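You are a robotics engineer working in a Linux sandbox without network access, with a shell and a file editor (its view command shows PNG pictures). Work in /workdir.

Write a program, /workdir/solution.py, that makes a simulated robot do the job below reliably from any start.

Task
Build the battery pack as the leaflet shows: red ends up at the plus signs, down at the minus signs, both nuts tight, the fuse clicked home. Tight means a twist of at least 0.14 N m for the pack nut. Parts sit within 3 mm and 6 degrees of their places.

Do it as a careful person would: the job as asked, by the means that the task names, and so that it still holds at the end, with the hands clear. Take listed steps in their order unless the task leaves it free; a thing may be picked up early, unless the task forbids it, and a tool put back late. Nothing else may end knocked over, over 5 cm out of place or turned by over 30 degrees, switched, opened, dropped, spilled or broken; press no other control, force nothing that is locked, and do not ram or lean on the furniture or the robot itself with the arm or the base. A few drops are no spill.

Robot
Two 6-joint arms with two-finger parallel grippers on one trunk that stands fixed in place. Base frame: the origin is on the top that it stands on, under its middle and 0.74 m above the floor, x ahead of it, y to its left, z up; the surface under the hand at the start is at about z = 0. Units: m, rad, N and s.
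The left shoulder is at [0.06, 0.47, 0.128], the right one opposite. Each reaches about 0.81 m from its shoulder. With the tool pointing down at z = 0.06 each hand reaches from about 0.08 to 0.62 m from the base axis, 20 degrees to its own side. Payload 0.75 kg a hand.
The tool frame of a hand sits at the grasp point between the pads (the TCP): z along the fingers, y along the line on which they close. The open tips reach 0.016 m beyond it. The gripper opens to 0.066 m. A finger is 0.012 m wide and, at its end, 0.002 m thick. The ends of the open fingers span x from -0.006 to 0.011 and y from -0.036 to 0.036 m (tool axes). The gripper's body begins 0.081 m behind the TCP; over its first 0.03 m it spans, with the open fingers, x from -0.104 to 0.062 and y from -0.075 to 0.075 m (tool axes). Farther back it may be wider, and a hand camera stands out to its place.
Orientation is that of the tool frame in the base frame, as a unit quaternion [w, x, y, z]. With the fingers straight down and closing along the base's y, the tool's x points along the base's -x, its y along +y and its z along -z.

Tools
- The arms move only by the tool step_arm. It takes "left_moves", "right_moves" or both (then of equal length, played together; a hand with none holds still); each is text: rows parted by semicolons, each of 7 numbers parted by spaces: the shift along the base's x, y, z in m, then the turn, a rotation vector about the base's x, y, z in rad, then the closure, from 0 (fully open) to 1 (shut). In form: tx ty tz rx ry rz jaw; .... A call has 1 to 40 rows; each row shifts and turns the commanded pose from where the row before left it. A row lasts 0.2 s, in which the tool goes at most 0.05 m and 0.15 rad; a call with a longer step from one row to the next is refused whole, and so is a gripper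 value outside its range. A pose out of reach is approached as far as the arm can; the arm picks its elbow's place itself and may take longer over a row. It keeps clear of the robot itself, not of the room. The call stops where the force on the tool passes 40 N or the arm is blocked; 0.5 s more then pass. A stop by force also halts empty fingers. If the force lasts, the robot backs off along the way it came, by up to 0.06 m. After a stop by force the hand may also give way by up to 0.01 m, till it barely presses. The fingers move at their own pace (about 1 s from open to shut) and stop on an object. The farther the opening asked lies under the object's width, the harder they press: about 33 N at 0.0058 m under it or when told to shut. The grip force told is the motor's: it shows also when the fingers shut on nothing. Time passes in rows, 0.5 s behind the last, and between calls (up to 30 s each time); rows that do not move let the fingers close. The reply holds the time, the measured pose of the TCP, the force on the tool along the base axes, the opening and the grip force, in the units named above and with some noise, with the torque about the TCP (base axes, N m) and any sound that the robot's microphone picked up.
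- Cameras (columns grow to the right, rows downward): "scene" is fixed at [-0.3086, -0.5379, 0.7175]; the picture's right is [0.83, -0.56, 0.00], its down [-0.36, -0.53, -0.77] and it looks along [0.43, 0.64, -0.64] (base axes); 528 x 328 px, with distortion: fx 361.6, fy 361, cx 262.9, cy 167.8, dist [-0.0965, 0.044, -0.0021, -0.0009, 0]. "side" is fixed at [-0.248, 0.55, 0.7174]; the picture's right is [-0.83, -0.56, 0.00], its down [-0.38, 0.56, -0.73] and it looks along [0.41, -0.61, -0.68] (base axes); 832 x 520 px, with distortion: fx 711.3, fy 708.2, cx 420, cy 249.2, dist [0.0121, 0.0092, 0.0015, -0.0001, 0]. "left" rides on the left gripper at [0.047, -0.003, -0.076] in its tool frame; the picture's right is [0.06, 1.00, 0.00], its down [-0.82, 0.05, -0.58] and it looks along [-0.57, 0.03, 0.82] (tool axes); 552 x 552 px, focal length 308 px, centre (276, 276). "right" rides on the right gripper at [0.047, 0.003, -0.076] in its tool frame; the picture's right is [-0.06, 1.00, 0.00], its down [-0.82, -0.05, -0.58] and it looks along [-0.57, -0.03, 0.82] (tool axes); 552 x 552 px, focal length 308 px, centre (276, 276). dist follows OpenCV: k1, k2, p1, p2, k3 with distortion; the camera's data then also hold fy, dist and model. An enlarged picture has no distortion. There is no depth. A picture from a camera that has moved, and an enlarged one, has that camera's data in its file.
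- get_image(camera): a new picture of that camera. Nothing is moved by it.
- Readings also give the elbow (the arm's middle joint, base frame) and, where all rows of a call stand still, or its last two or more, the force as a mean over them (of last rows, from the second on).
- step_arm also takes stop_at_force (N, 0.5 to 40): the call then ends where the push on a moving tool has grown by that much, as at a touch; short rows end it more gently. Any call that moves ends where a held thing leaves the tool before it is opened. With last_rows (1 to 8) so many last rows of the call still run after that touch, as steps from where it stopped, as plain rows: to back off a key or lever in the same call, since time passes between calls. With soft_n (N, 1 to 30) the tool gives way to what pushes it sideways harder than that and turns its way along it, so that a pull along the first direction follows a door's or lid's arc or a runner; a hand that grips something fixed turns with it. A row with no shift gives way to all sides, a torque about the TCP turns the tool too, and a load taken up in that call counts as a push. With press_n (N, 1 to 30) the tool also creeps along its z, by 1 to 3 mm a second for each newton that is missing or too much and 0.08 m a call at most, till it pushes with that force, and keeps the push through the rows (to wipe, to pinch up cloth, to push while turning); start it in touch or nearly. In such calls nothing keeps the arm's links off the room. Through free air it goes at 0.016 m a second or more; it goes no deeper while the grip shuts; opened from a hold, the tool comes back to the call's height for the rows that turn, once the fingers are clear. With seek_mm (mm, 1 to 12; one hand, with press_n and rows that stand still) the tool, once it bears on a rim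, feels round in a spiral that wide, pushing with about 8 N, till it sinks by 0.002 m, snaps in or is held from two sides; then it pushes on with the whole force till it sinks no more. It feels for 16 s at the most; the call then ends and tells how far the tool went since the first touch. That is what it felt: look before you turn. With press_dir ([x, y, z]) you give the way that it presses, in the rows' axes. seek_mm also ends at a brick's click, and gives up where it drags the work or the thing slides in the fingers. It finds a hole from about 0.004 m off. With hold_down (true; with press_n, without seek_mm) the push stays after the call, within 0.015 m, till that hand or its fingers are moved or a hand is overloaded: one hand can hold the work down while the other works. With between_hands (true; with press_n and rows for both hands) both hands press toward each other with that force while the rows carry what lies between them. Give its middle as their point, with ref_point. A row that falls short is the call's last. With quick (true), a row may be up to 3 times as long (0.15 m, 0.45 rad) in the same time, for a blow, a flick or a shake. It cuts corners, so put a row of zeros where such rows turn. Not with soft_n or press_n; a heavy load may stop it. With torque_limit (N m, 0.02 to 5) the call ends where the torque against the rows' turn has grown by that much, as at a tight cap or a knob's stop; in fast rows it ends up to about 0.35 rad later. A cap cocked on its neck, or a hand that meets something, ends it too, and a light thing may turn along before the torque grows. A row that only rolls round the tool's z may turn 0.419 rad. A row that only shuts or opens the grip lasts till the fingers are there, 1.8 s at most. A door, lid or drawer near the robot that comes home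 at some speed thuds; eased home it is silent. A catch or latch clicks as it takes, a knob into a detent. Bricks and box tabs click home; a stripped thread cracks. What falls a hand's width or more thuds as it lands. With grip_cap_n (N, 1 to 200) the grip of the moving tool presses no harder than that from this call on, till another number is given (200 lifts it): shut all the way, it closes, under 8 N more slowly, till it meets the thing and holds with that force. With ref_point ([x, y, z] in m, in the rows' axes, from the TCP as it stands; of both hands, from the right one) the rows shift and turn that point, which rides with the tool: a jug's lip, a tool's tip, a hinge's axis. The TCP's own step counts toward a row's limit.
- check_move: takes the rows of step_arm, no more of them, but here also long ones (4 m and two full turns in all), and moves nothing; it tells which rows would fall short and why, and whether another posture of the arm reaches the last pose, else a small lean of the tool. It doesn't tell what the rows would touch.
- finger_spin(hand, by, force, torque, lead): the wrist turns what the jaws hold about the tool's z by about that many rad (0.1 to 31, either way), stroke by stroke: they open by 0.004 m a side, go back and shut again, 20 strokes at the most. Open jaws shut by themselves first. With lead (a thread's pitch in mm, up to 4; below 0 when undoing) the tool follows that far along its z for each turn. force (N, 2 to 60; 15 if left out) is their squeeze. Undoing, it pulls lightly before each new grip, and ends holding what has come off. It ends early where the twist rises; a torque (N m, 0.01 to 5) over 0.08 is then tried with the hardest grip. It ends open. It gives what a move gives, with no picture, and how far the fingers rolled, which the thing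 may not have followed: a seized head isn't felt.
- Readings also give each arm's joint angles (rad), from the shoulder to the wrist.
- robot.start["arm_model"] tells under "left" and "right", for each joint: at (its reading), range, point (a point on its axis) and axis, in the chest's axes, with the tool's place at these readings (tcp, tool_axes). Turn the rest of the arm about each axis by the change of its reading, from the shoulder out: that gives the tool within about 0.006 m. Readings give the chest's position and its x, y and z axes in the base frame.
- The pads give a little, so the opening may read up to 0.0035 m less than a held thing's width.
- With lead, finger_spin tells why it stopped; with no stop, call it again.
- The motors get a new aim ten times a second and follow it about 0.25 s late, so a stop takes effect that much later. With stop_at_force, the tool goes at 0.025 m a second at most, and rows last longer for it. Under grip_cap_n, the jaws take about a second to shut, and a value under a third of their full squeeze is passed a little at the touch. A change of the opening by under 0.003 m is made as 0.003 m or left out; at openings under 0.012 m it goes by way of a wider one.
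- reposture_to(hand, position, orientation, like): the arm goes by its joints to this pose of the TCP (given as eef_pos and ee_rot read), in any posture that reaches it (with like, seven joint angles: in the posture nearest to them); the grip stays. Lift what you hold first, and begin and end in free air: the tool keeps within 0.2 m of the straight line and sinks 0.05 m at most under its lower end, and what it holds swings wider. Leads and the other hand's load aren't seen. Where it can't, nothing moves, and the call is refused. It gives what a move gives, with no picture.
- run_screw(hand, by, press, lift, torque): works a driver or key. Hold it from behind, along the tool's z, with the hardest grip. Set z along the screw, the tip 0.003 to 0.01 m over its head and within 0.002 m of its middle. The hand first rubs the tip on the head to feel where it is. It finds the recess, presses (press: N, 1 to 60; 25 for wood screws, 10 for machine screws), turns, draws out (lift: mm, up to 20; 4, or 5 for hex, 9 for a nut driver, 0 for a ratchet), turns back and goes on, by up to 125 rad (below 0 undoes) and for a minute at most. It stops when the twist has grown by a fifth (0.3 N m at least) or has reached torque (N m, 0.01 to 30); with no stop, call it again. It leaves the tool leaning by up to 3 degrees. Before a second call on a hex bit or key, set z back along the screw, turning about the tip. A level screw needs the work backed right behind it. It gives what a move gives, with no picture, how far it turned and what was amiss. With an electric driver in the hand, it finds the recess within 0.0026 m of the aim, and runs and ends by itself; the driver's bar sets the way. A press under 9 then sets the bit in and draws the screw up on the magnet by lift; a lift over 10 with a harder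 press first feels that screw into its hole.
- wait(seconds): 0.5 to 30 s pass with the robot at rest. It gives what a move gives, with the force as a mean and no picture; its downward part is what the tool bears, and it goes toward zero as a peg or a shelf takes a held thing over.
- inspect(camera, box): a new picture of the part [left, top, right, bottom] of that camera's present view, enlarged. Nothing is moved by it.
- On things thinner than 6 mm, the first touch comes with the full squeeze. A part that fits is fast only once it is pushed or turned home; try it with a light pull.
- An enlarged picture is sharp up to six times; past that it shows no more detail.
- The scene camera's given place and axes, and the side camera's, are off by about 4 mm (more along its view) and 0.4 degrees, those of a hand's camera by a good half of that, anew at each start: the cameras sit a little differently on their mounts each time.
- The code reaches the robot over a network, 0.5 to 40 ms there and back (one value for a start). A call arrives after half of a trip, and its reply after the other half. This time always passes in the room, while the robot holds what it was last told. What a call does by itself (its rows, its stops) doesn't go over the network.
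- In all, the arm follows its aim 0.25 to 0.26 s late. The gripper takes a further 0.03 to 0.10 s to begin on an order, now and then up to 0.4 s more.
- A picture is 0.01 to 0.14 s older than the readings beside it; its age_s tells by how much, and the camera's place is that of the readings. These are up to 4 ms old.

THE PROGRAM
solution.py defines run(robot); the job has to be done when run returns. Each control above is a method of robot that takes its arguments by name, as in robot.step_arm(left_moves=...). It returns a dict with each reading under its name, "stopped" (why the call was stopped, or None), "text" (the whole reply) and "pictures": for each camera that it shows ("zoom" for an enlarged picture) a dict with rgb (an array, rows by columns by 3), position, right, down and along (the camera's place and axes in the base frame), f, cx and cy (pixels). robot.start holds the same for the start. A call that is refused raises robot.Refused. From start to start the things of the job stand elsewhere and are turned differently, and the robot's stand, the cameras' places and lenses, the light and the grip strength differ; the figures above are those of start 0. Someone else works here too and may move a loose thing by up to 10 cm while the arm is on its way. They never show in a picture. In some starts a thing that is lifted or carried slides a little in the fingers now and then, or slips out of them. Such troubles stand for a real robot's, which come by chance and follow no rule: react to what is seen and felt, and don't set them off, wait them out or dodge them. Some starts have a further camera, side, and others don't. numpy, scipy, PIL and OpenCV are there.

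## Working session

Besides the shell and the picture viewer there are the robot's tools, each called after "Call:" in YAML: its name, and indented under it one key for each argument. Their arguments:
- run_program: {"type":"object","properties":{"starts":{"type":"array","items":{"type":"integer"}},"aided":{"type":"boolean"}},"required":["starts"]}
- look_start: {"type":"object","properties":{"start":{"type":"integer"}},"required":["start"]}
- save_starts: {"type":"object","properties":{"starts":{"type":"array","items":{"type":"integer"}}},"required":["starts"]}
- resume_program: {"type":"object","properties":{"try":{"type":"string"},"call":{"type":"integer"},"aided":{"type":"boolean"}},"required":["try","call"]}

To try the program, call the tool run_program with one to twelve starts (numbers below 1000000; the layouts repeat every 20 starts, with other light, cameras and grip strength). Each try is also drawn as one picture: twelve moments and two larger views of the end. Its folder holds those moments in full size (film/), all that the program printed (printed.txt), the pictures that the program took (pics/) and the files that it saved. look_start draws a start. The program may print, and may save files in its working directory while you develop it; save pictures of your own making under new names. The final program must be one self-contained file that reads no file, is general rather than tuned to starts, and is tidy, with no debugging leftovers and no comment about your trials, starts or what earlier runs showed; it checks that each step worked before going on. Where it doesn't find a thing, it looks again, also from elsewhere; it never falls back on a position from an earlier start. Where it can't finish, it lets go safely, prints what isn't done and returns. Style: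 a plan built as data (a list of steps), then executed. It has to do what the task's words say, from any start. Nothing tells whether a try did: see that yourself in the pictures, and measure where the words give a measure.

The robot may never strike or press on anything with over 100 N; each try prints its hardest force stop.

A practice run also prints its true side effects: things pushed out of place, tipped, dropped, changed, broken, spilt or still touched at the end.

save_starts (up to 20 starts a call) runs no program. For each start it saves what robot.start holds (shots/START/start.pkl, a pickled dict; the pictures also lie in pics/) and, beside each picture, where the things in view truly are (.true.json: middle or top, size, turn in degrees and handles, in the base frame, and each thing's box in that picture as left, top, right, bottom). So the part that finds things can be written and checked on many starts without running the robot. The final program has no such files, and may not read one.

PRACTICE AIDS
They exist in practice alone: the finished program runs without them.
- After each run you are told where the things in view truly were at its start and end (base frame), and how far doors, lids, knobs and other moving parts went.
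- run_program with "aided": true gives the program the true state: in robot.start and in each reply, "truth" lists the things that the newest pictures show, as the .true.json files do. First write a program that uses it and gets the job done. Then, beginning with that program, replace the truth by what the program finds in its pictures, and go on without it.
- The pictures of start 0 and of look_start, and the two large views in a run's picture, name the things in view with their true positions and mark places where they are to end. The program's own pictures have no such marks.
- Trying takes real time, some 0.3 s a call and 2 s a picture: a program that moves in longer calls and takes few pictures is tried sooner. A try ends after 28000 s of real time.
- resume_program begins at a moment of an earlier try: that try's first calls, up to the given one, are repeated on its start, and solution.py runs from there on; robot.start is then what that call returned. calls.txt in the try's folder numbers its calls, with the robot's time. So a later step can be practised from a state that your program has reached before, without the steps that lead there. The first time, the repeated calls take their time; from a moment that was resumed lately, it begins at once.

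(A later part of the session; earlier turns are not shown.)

View /workdir/dev/m_side0.jpg

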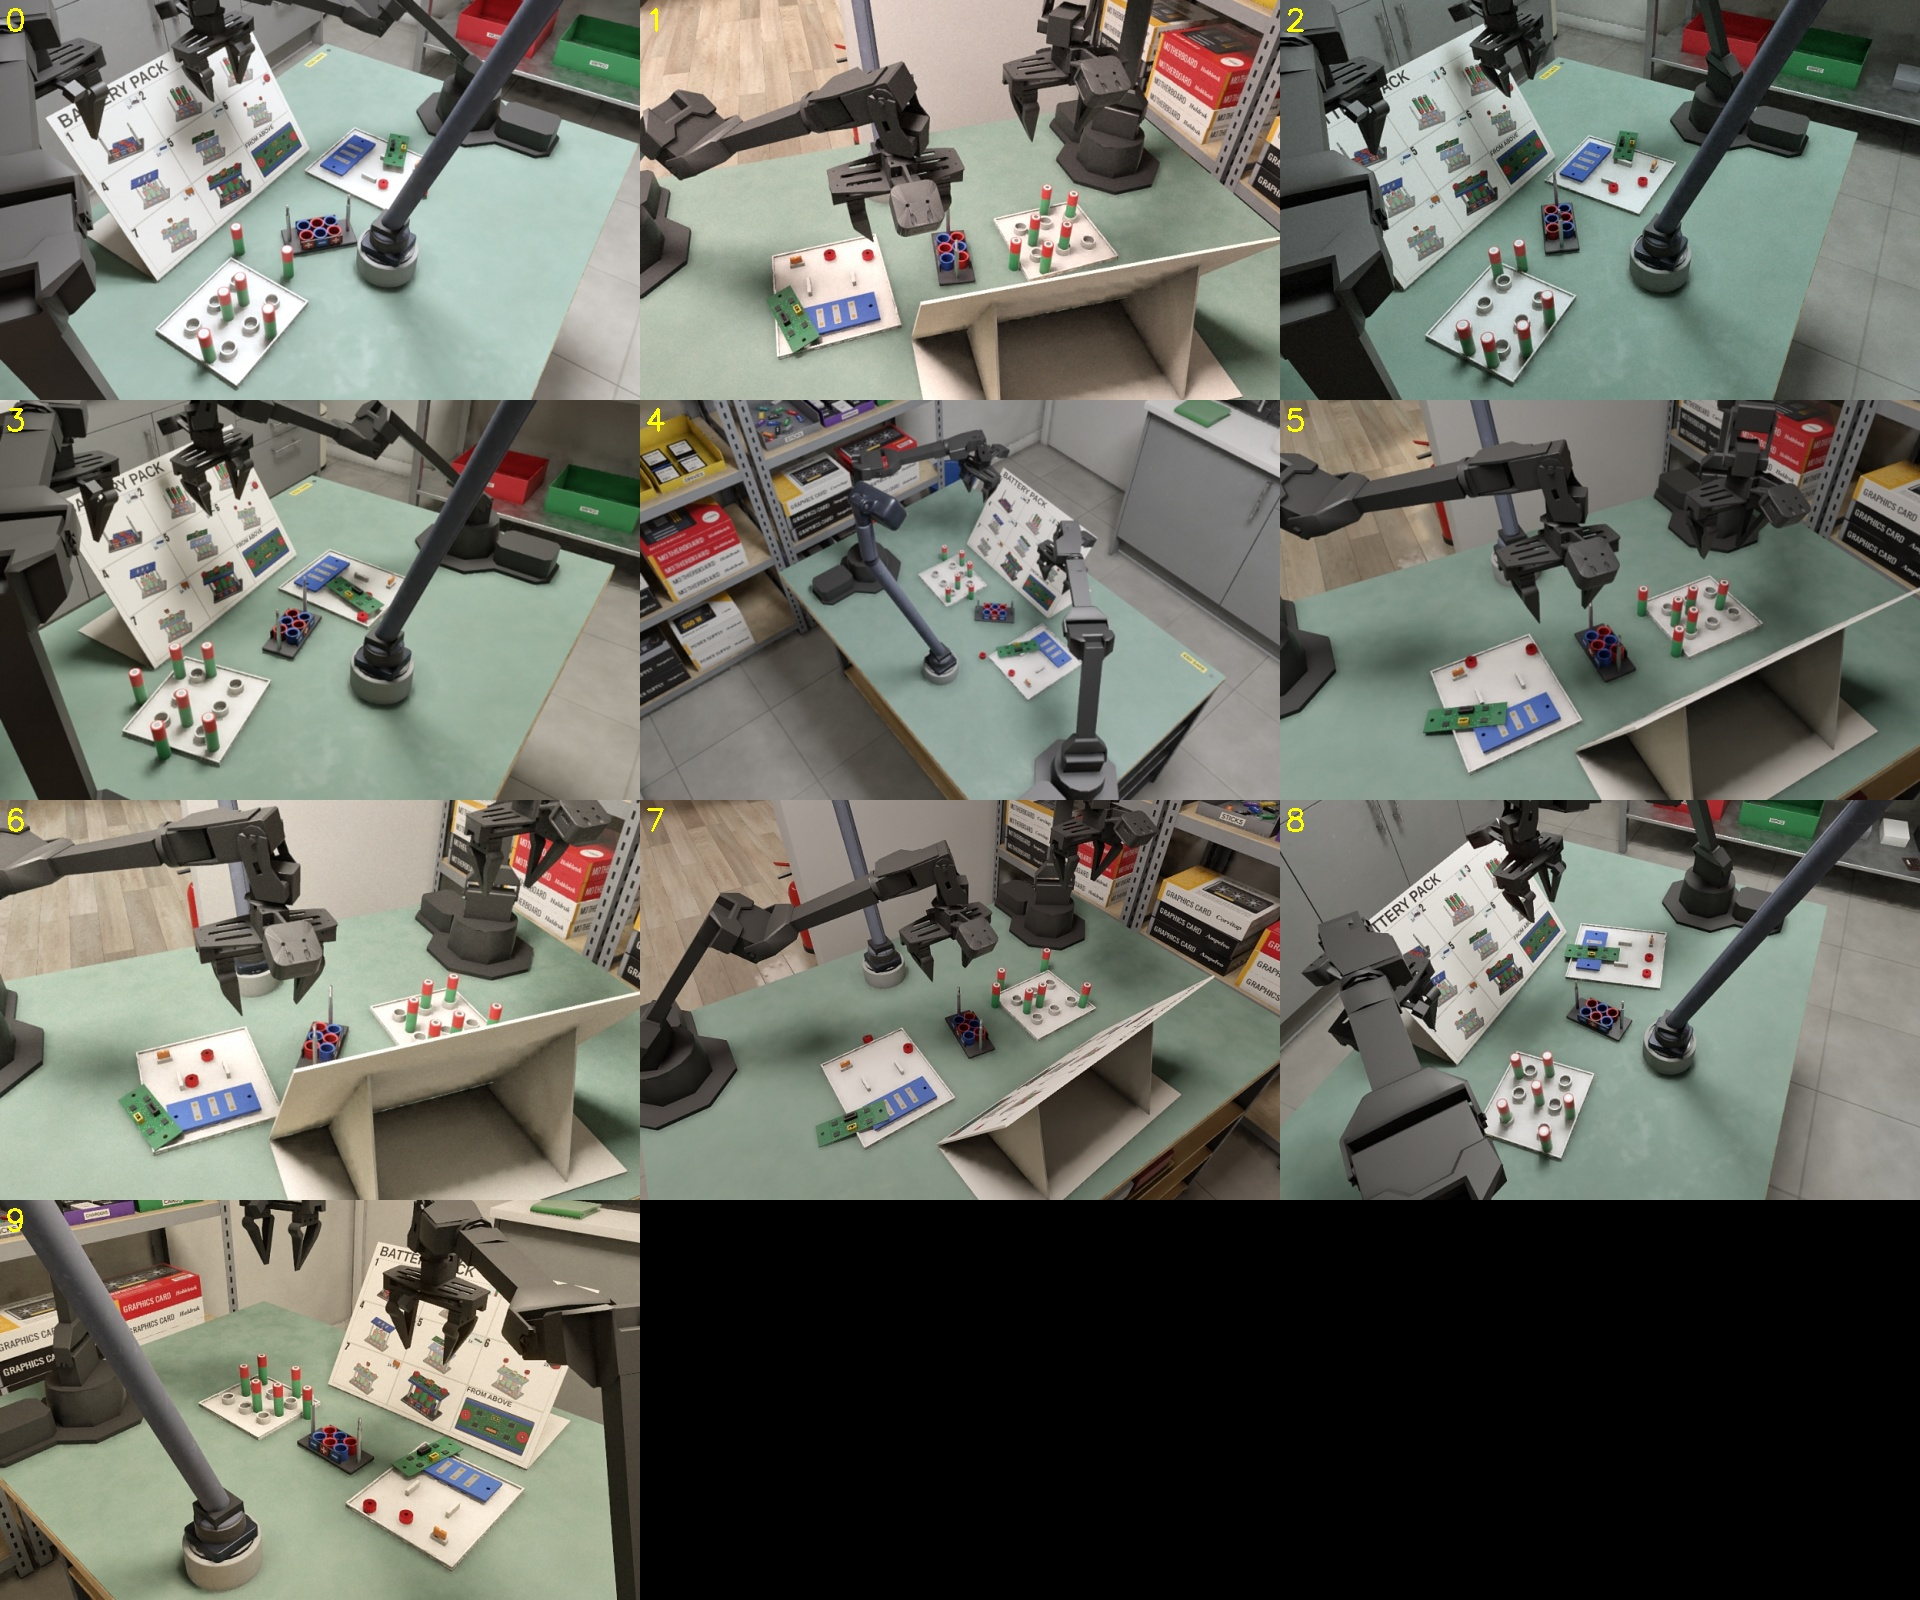

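View /workdir/dev/m_side1.jpg

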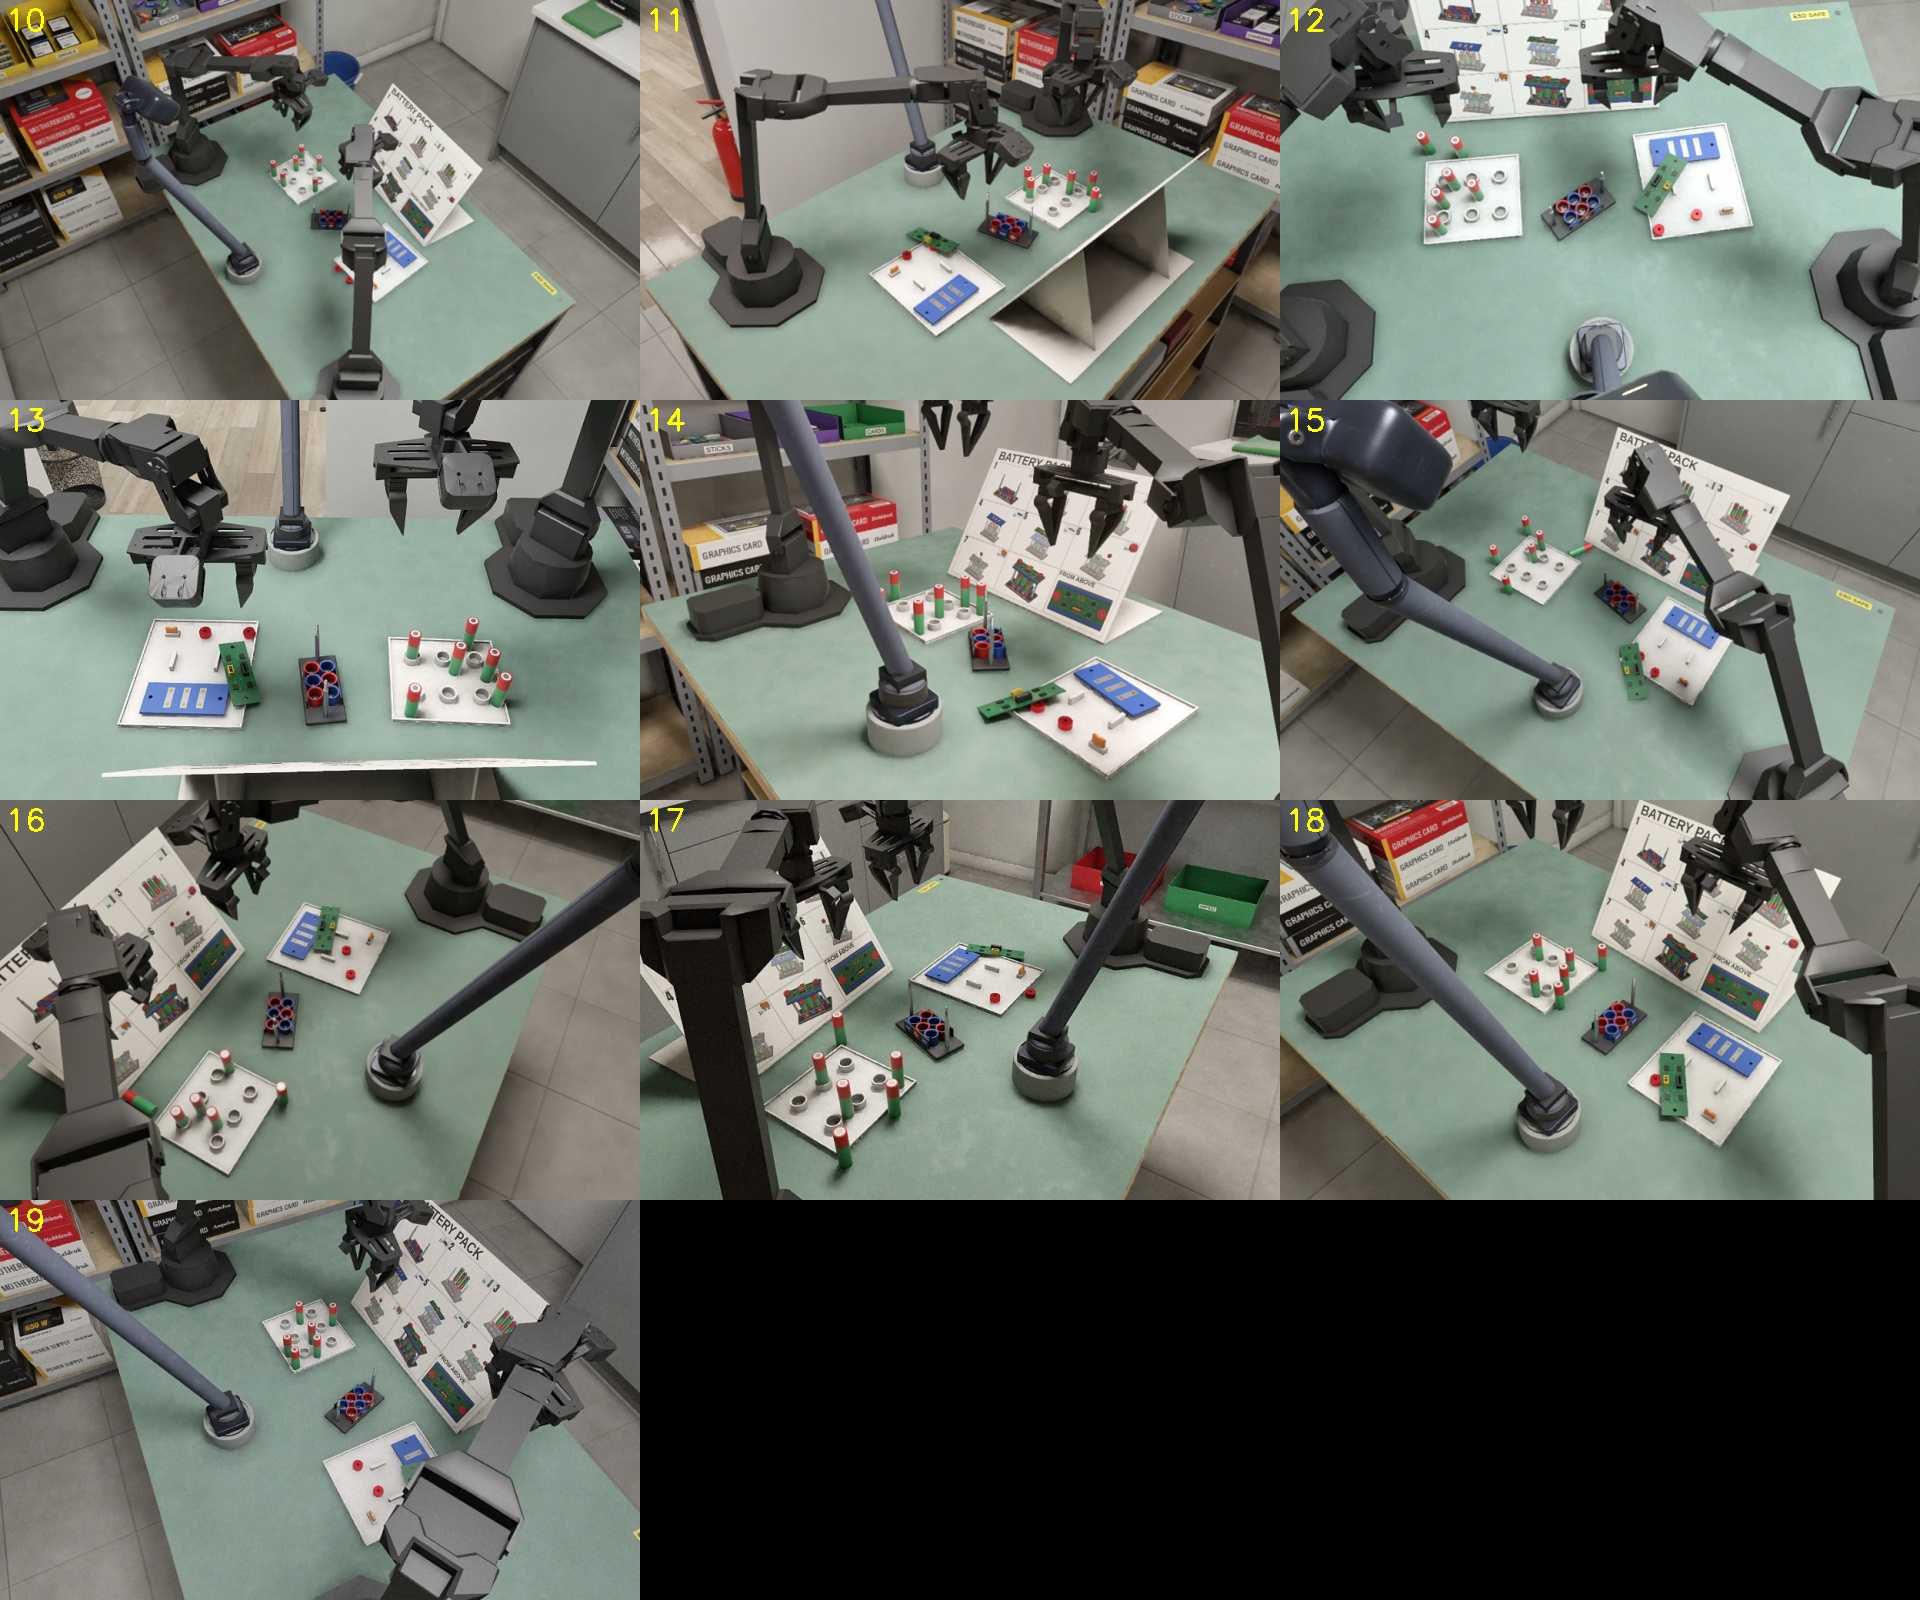

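```bash
cd /workdir; cat > solution.py <<'E'
import numpy as np, cv2, pickle
def proj(p,X):
    d=np.array(X)-p['position']; z=d@p['along']
    return np.array([p['cx']+p['f']*(d@p['right'])/z, p['cy']+p['f']*(d@p['down'])/z])
def run(robot):
    s=robot.start
    for t in s['truth']: print(t)
    r=robot.step_arm(left_moves=';'.join(['-0.01 0.02 0 0 0 0 0']*10),right_moves=';'.join(['-0.015 -0.03 0.01 0 0 0 0']*10))
    print(r['text']); print(r.keys(), r['pictures'].keys())
    p=s['pictures']['side']
    for t in s['truth']:
        n=t['name']
        if n in('pack cell',) : continue
        if 'tray' in n: continue
        c=proj(p,t['centre']); 
        w={'battery pack leaflet':190,'cell holder':70}.get(n,60)
        box=[int(max(0,c[0]-w)),int(max(0,c[1]-w)),int(min(832,c[0]+w)),int(min(520,c[1]+w))]
        r=robot.inspect(camera='side',box=box)
        z=r['pictures']['zoom']
        print(n,box,{k:(v if k!='rgb' else v.shape) for k,v in z.items()})
    print(r['text'])
E
```

```text
(no output)
```

Call:
run_program:
  starts: [9]
  aided: true

```text
start 9: the program ran to its end; ended at 3 s after 8 calls; force stops 0; side effects: none; picture: runs/003_start9/film.png
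truly, at the start (base frame, m): cell holder middle [0.276, 0.05, 0.047], turned 88.0 degrees; pack cell middle [0.349, 0.309, 0.037], turned 162.0 degrees; pack cell middle [0.272, 0.24, 0.037], turned 86.0 degrees; pack cell middle [0.323, 0.159, 0.033], turned -34.0 degrees; pack cell middle [0.296, 0.301, 0.037], turned -21.0 degrees; pack cell middle [0.357, 0.222, 0.037], turned -154.0 degrees; pack cell middle [0.29, 0.201, 0.037], turned 50.0 degrees; contact plate middle [0.35, -0.14, 0.009], turned -90.0 degrees; protection board middle [0.356, -0.081, 0.018], turned 168.0 degrees; blade fuse middle [0.218, -0.19, 0.014], turned -90.0 degrees; pack nut middle [0.201, -0.083, 0.011], turned -171.0 degrees; pack nut middle [0.218, -0.135, 0.011], turned -90.0 degrees; lid tray middle [0.29, -0.14, 0.008], turned -90.0 degrees; battery pack leaflet middle [0.537, 0.002, 0.133], turned -89.0 degrees; cell tray middle [0.29, 0.255, 0.009], turned -90.0 degrees
truly, at the end (base frame, m): cell holder middle [0.276, 0.05, 0.047], turned 88.0 degrees; pack cell middle [0.349, 0.309, 0.037], turned 162.0 degrees; pack cell middle [0.272, 0.24, 0.037], turned 86.0 degrees; pack cell middle [0.323, 0.159, 0.033], turned -34.0 degrees; pack cell middle [0.296, 0.301, 0.037], turned -21.0 degrees; pack cell middle [0.357, 0.222, 0.037], turned -154.0 degrees; pack cell middle [0.29, 0.201, 0.037], turned 50.0 degrees; contact plate middle [0.35, -0.14, 0.009], turned -90.0 degrees; protection board middle [0.356, -0.081, 0.018], turned 168.0 degrees; blade fuse middle [0.218, -0.19, 0.014], turned -90.0 degrees; pack nut middle [0.201, -0.083, 0.011], turned -171.0 degrees; pack nut middle [0.218, -0.135, 0.011], turned -90.0 degrees; cell tray middle [0.29, 0.255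, 0.009], turned -90.0 degrees; lid tray middle [0.29, -0.14, 0.008], turned -90.0 degrees
 'left_gripper_width', 'left_grasp_force', 'left_joint angles', 'left_elbow', 'right_eef_pos', 'right_ee_rot', 'right_force', 'right_torque', 'right_gripper_width', 'right_grasp_force', 'right_joint angles', 'right_elbow', "left joints allow a turn about the tool's z of", "right joints allow a turn about the tool's z of", 'chest position', 'chest axes', 'truth', 'pictures']) dict_keys([])
cell holder [369, 232, 509, 372] {'position': array([-0.2966, -0.4426,  0.569 ]), 'right': array([ 0.6763, -0.7366,  0.    ]), 'down': array([-0.3734, -0.3428, -0.862 ]), 'along': array([ 0.635 ,  0.583 , -0.5068]), 'f': 2660.2, 'cx': 345.8, 'cy': 63.6, 'age_s': 0.112, 'rgb': (518, 832, 3)}
contact plate [537, 303, 657, 423] {'position': array([-0.2966, -0.4426,  0.569 ]), 'right': array([ 0.6763, -0.7366,  0.    ]), 'down': array([-0.3734, -0.3428, -0.862 ]), 'along': array([ 0.635 ,  0.583 , -0.5068]), 'f': 3105.1, 'cx': -345.4, 'cy': -231.9, 'age_s': 0.092, 'rgb': (518, 832, 3)}
protection board [499, 274, 619, 394] {'position': array([-0.2966, -0.4426,  0.569 ]), 'right': array([ 0.6763, -0.7366,  0.    ]), 'down': array([-0.3734, -0.3428, -0.862 ]), 'along': array([ 0.635 ,  0.583 , -0.5068]), 'f': 3103.0, 'cx': -181.9, 'cy': -106.7, 'age_s': 0.119, 'rgb': (518, 832, 3)}
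blade fuse [514, 379, 634, 499] {'position': array([-0.2966, -0.4426,  0.569 ]), 'right': array([ 0.6763, -0.7366,  0.    ]), 'down': array([-0.3734, -0.3428, -0.862 ]), 'along': array([ 0.635 ,  0.583 , -0.5068]), 'f': 3111.7, 'cx': -247.4, 'cy': -561.1, 'age_s': 0.09, 'rgb': (518, 832, 3)}
pack nut [423, 342, 543, 462] {'position': array([-0.2966, -0.4426,  0.569 ]), 'right': array([ 0.6763, -0.7366,  0.    ]), 'down': array([-0.3734, -0.3428, -0.862 ]), 'along': array([ 0.635 ,  0.583 , -0.5068]), 'f': 3109.4, 'cx': 144.4, 'cy': -401.5, 'age_s': 0.116, 'rgb': (518, 832, 3)}
pack nut [470, 356, 590, 476] {'position': array([-0.2966, -0.4426,  0.569 ]), 'right': array([ 0.6763, -0.7366,  0.    ]), 'down': array([-0.3734, -0.3428, -0.862 ]), 'along': array([ 0.635 ,  0.583 , -0.5068]), 'f': 3109.4, 'cx': -57.8, 'cy': -461.9, 'age_s': 0.11, 'rgb': (518, 832, 3)}
battery pack leaflet [398, 0, 778, 376] {'position': array([-0.2966, -0.4426,  0.569 ]), 'right': array([ 0.6763, -0.7366,  0.    ]), 'down': array([-0.3734, -0.3428, -0.862 ]), 'along': array([ 0.635 ,  0.583 , -0.5068]), 'f': 989.8, 'cx': 230.6, 'cy': 343.6, 'age_s': 0.113, 'rgb': (518, 832, 3)}
1.37 times; it has an f, cx and cy of its own
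```

```bash
cd /workdir; ls -R runs/003_start9; cat runs/003_start9/calls.txt; head -c 5000 runs/003_start9/printed.txt | cut -c1-400
```

```text
runs/003_start9:
calls.txt
film
film.png
pics
printed.txt
solution.py

runs/003_start9/film:
00_0s.png
01_0s.png
02_0s.png
03_0s.png
04_0s.png
05_0s.png
06_3s.png
07_3s.png
08_3s.png
09_3s.png
10_3s.png
11_3s.png

runs/003_start9/pics:
000_left.json
000_left.png
000_right.json
000_right.png
000_scene.json
000_scene.png
000_side.json
000_side.png
002_zoom.json
002_zoom.png
003_zoom.json
003_zoom.png
004_zoom.json
004_zoom.png
005_zoom.json
005_zoom.png
006_zoom.json
006_zoom.png
007_zoom.json
007_zoom.png
008_zoom.json
008_zoom.png
1 2.6 s step_arm
2 2.6 s inspect
3 2.7 s inspect
4 2.8 s inspect
5 2.9 s inspect
6 2.9 s inspect
7 3.0 s inspect
8 3.0 s inspect
{'name': 'cell holder', 'centre': [0.276, 0.05, 0.047], 'size': [0.124, 0.06, 0.094], 'yaw': 88.0, 'tilt': 0, 'foot_top_z': [0.0, 0.094]}
{'name': 'pack cell', 'centre': [0.349, 0.309, 0.037], 'size': [0.018, 0.018, 0.065], 'yaw': 162.0, 'tilt': 0, 'foot_top_z': [0.004, 0.069]}
{'name': 'pack cell', 'centre': [0.272, 0.24, 0.037], 'size': [0.018, 0.018, 0.065], 'yaw': 86.0, 'tilt': 0, 'foot_top_z': [0.004, 0.069]}
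{'name': 'pack cell', 'centre': [0.323, 0.159, 0.033], 'size': [0.018, 0.018, 0.065], 'yaw': -34.0, 'tilt': 0, 'foot_top_z': [0.0, 0.065]}
{'name': 'pack cell', 'centre': [0.296, 0.301, 0.037], 'size': [0.018, 0.018, 0.065], 'yaw': -21.0, 'tilt': 0, 'foot_top_z': [0.004, 0.069]}
{'name': 'pack cell', 'centre': [0.357, 0.222, 0.037], 'size': [0.018, 0.018, 0.065], 'yaw': -154.0, 'tilt': 0, 'foot_top_z': [0.004, 0.069]}
{'name': 'pack cell', 'centre': [0.29, 0.201, 0.037], 'size': [0.018, 0.018, 0.065], 'yaw': 50.0, 'tilt': 0, 'foot_top_z': [0.004, 0.069]}
{'name': 'contact plate', 'centre': [0.35, -0.14, 0.009], 'size': [0.124, 0.054, 0.01], 'yaw': -90.0, 'tilt': 0, 'foot_top_z': [0.004, 0.014]}
{'name': 'protection board', 'centre': [0.356, -0.081, 0.018], 'size': [0.124, 0.042, 0.013], 'yaw': 168.0, 'tilt': 0, 'foot_top_z': [0.012, 0.025]}
{'name': 'blade fuse', 'centre': [0.218, -0.19, 0.014], 'size': [0.019, 0.005, 0.02], 'yaw': -90.0, 'tilt': 0, 'foot_top_z': [0.004, 0.024]}
{'name': 'pack nut', 'centre': [0.201, -0.083, 0.011], 'size': [0.02, 0.02, 0.013], 'yaw': -171.0, 'tilt': 0, 'foot_top_z': [0.004, 0.017]}
{'name': 'pack nut', 'centre': [0.218, -0.135, 0.011], 'size': [0.02, 0.02, 0.013], 'yaw': -90.0, 'tilt': 0, 'foot_top_z': [0.004, 0.017]}
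{'name': 'lid tray', 'centre': [0.29, -0.14, 0.008], 'size': [0.18, 0.21, 0.016], 'yaw': -90.0, 'tilt': 0, 'foot_top_z': [0.0, 0.016]}
{'name': 'battery pack leaflet', 'centre': [0.537, 0.002, 0.133], 'size': [0.42, 0.193, 0.265], 'yaw': -89.0, 'tilt': 0, 'foot_top_z': [0.0, 0.265]}
{'name': 'cell tray', 'centre': [0.29, 0.255, 0.009], 'size': [0.17, 0.16, 0.018], 'yaw': -90.0, 'tilt': 0, 'foot_top_z': [0.0, 0.018]}
time: 2.6
left_eef_pos: [0.2054, 0.3823, 0.3046]
left_ee_rot: [-0.002, 0.0, 1.0, 0.001]
left_force: [4.5, -3.0, 3.8]
left_torque: [-0.07, -0.18, 0.0]
left_gripper_width: 0.0659
left_grasp_force: 0.2
left_joint angles: [0.541, -0.581, 0.0, 1.836, 0.0, 1.89, 0.541]
left_elbow: [-0.0382, 0.5289, 0.412]
right_eef_pos: [0.1981, -0.373, 0.3241]
right_ee_rot: [-0.001, -0.003, 1.0, 0.003]
right_force: [2.1, 2.6, 4.4]
right_torque: [0.14, -0.13, -0.02]
right_gripper_width: 0.0659
right_grasp_force: 0.1
right_joint angles: [0.606, -0.565, 0.0, 1.759, 0.005, 1.946, 0.602]
right_elbow: [-0.031, -0.5327, 0.4128]
left joints allow a turn about the tool's z of: [3.491, -2.443]
right joints allow a turn about the tool's z of: [2.443, -3.665]
chest position: [-0.0, 0.0001, 0.1278]
chest axes: [[1.0, 0.0, 0.0], [0.0, 1.0, 0.0], [0.0, 0.0, 1.0]]
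dict_keys(['stopped', 'text', 'time', 'left_eef_pos', 'left_ee_rot', 'left_force', 'left_torque', 'left_gripper_width', 'left_grasp_force', 'left_joint angles', 'left_elbow', 'right_eef_pos', 'right_ee_rot', 'right_force', 'right_torque', 'right_gripper_width', 'right_grasp_force', 'right_joint angles', 'right_elbow', "left joints allow a turn about the tool's z of", "right joints allow a turn abo
cell holder [369, 232, 509, 372] {'position': array([-0.2966, -0.4426,  0.569 ]), 'right': array([ 0.6763, -0.7366,  0.    ]), 'down': array([-0.3734, -0.3428, -0.862 ]), 'along': array([ 0.635 ,  0.583 , -0.5068]), 'f': 2660.2, 'cx': 345.8, 'cy': 63.6, 'age_s': 0.112, 'rgb': (518, 832, 3)}
contact plate [537, 303, 657, 423] {'position': array([-0.2966, -0.4426,  0.569 ]), 'right': array([ 0.6763, -0.7366,  0.    ]), 'down': array([-0.3734, -0.3428, -0.862 ]), 'along': array([ 0.635 ,  0.583 , -0.5068]), 'f': 3105.1, 'cx': -345.4, 'cy': -231.9, 'age_s': 0.092, 'rgb': (518, 832, 3)}
protection board [499, 274, 619, 394] {'position': array([-0.2966, -0.4426,  0.569 ]), 'right': array([ 0.6763, -0.7366,  0.    ]), 'down': array([-0.3734, -0.3428, -0.862 ]), 'along': array([ 0.635 ,  0.583 , -0.5068]), 'f': 3103.0, 'cx': -181.9, 'cy': -106.7, 'age_s': 0.119, 'rgb': (518, 832, 3)}
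blade fuse [514, 379, 634, 499] {'position': array([-0.2966, -0.4426,  0.569 ]), 'right': array([ 0.6763, -0.7366,  0.    ]), 'down': array([-0.3734, -0.3428, -0.862 ]), 'along': array([ 0.635 ,  0.583 , -0.5068]), 'f': 3111.7, 'cx': -247.4, 'cy': -561.1, 'age_s': 0.09, 'rgb': (518, 832, 3)}
pack nut [423, 342, 543, 462] {'position': array([-0.2966, -0.4426,  0.569 ]), 'right': array([ 0.6763, -0.7366,  0.    ]), 'down': array([-0.3734, -0.3428, -0.862 ]), 'along': array([ 0.635 ,  0.583 , -0.5068]), 'f': 3109.4, 'cx': 144.4, 'cy': -401.5, 'age_s': 0.116, 'rgb': (518, 832, 3)}
pack nut [470, 356, 590, 476] {'position': array([-0.2966, -0.4426,  0.569 ]), 'right': 
```

```bash
cd /workdir; cat > dev/tile.py <<'E'
import sys,cv2,numpy as np
# usage: tile.py out cols width files...
out,cols,w=sys.argv[1],int(sys.argv[2]),int(sys.argv[3])
ims=[]
for f in sys.argv[4:]:
    im=cv2.imread(f); h=int(round(im.shape[0]*w/im.shape[1]))
    im=cv2.resize(im,(w,h),interpolation=cv2.INTER_AREA if w<im.shape[1] else cv2.INTER_CUBIC)
    cv2.putText(im,f.split('/')[-1][:-4],(3,14),0,0.5,(0,255,255),1)
    ims.append(im)
rows=[]
for i in range(0,len(ims),cols):
    r=ims[i:i+cols]; H=max(x.shape[0] for x in r)
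    r=[np.vstack([x,np.zeros((H-x.shape[0],w,3),np.uint8)]) for x in r]+[np.zeros((H,w,3),np.uint8)]*(cols-len(r))
    rows.append(np.hstack(r))
cv2.imwrite(out,np.vstack(rows))
E
cd runs/003_start9/pics; python3 /workdir/dev/tile.py /workdir/dev/t.png 2 832 002_zoom.png 003_zoom.png 005_zoom.png 008_zoom.png
```

```text
(no output)
```

View /workdir/dev/t.png

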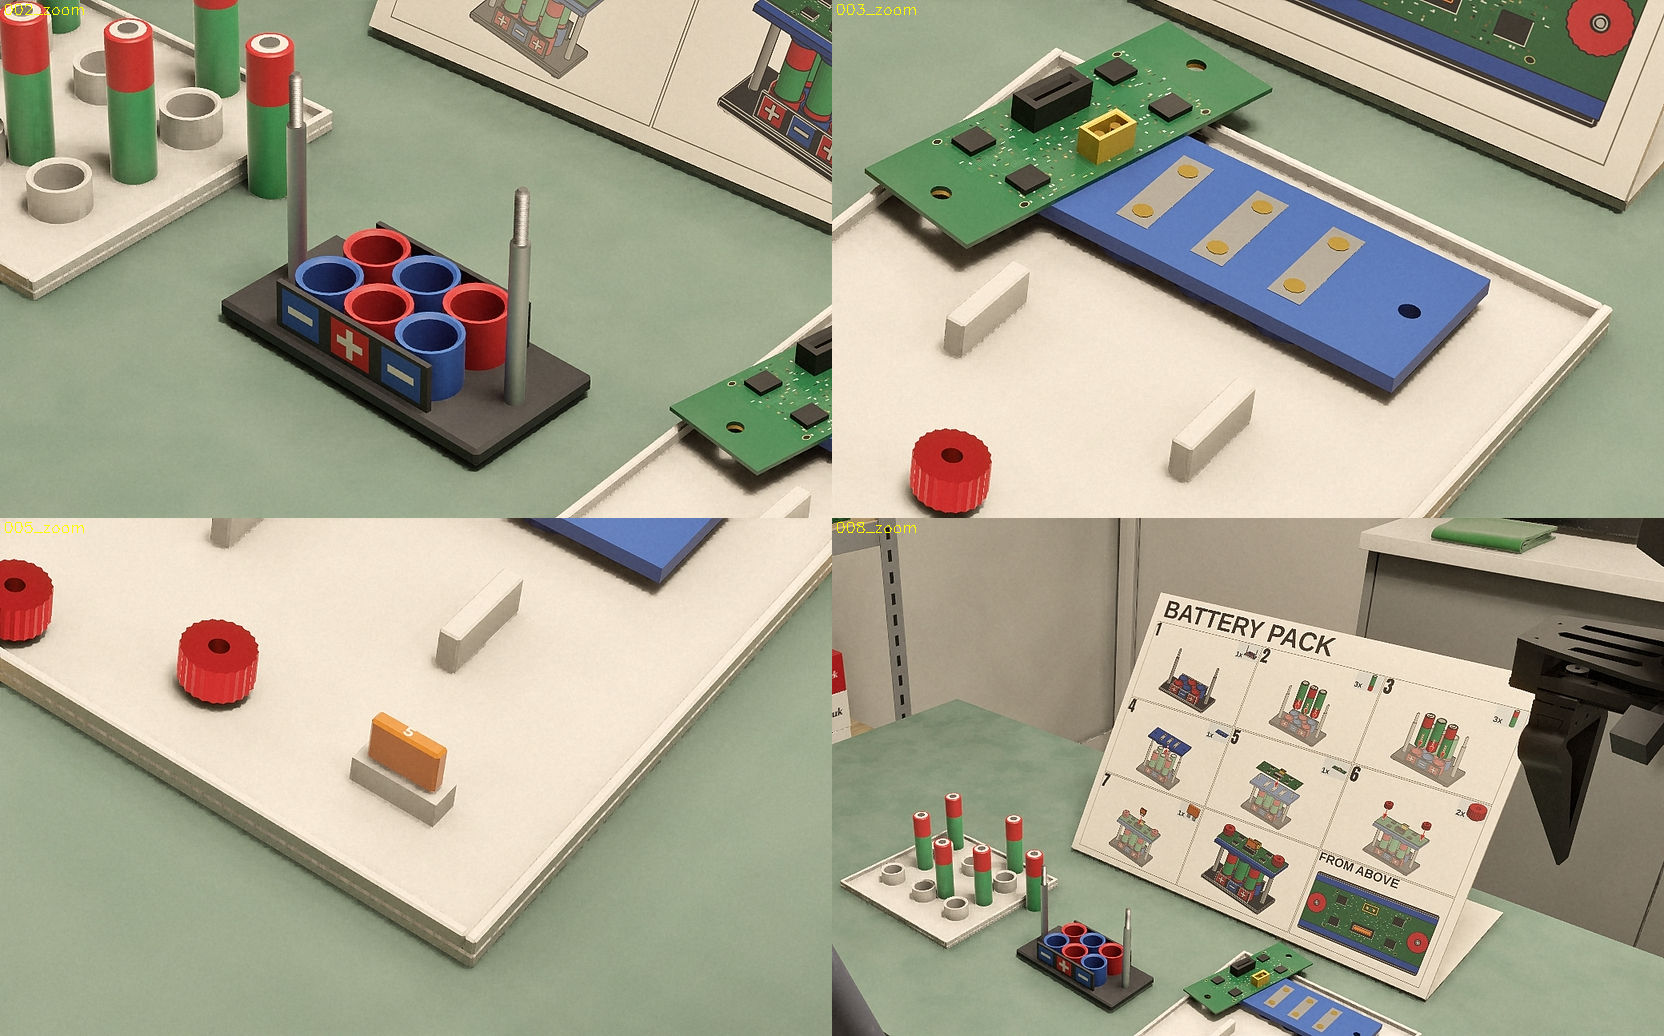

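```bash
cd /workdir; cat > solution.py <<'E'
import numpy as np, cv2, pickle
def run(robot):
    s=robot.start
    r=robot.step_arm(left_moves=';'.join(['-0.01 0.02 0 0 0 0 0']*10),right_moves=';'.join(['-0.015 -0.03 0.01 0 0 0 0']*10))
    k=1/1.37
    for (u,v) in [(1187-832,680-518),(1305-832,710-518),(1432-832,745-518),(1165-832,755-518),(1283-832,790-518),(1405-832,832-518),(1137-832,835-518),(1255-832,868-518),(1370-832,920-518)]:
        c=np.array([420+(u-230.6)*721/989.8, 255+(v-343.6)*721/989.8])
        p=s['pictures']['side']
        c=np.array([p['cx']+(u-230.6)*p['f']/989.8, p['cy']+(v-343.6)*p['f']/989.8])
        r=robot.inspect(camera='side',box=[int(c[0]-55),int(c[1]-42),int(c[0]+55),int(c[1]+42)])
        cv2.imwrite(f'panel_{u}_{v}.png',r['pictures']['zoom']['rgb'][:,130:-130,::-1])
    print(r['text'])
E
```

```text
(no output)
```

Call:
run_program:
  starts: [9]

```text
start 9: the program ran to its end; ended at 3 s after 10 calls; force stops 0; side effects: none; picture: runs/004_start9/film.png
truly, at the start (base frame, m): cell holder middle [0.276, 0.05, 0.047], turned 88.0 degrees; pack cell middle [0.349, 0.309, 0.037], turned 162.0 degrees; pack cell middle [0.272, 0.24, 0.037], turned 86.0 degrees; pack cell middle [0.323, 0.159, 0.033], turned -34.0 degrees; pack cell middle [0.296, 0.301, 0.037], turned -21.0 degrees; pack cell middle [0.357, 0.222, 0.037], turned -154.0 degrees; pack cell middle [0.29, 0.201, 0.037], turned 50.0 degrees; contact plate middle [0.35, -0.14, 0.009], turned -90.0 degrees; protection board middle [0.356, -0.081, 0.018], turned 168.0 degrees; blade fuse middle [0.218, -0.19, 0.014], turned -90.0 degrees; pack nut middle [0.201, -0.083, 0.011], turned -171.0 degrees; pack nut middle [0.218, -0.135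, 0.011], turned -90.0 degrees; lid tray middle [0.29, -0.14, 0.008], turned -90.0 degrees; battery pack leaflet middle [0.537, 0.002, 0.133], turned -89.0 degrees; cell tray middle [0.29, 0.255, 0.009], turned -90.0 degrees
truly, at the end (base frame, m): cell holder middle [0.276, 0.05, 0.047], turned 88.0 degrees; pack cell middle [0.349, 0.309, 0.037], turned 162.0 degrees; pack cell middle [0.272, 0.24, 0.037], turned 86.0 degrees; pack cell middle [0.323, 0.159, 0.033], turned -34.0 degrees; pack cell middle [0.296, 0.301, 0.037], turned -21.0 degrees; pack cell middle [0.357, 0.222, 0.037], turned -154.0 degrees; pack cell middle [0.29, 0.201, 0.037], turned 50.0 degrees; contact plate middle [0.35, -0.14, 0.009], turned -90.0 degrees; protection board middle [0.356, -0.081, 0.018], turned 168.0 degrees; blade fuse middle [0.218, -0.19, 0.014], turned -90.0 degrees; pack nut middle [0.201, -0.083, 0.011], turned -171.0 degrees; pack nut middle [0.218, -0.135, 0.011], turned -90.0 degrees; cell tray middle [0.29, 0.255, 0.009], turned -90.0 degrees; lid tray middle [0.29, -0.14, 0.008], turned -90.0 degrees
6.15 times; it has an f, cx and cy of its own
```

```bash
cd /workdir/runs/004_start9; ls; python3 /workdir/dev/tile.py /workdir/dev/t.png 3 572 $(ls -tr panel*png | head -0) panel_355_162.png panel_473_192.png panel_600_227.png panel_333_237.png panel_451_272.png panel_573_314.png panel_305_317.png panel_423_350.png panel_538_402.png
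```

```text
calls.txt
film
film.png
panel_305_317.png
panel_333_237.png
panel_355_162.png
panel_423_350.png
panel_451_272.png
panel_473_192.png
panel_538_402.png
panel_573_314.png
panel_600_227.png
pics
printed.txt
solution.py
```

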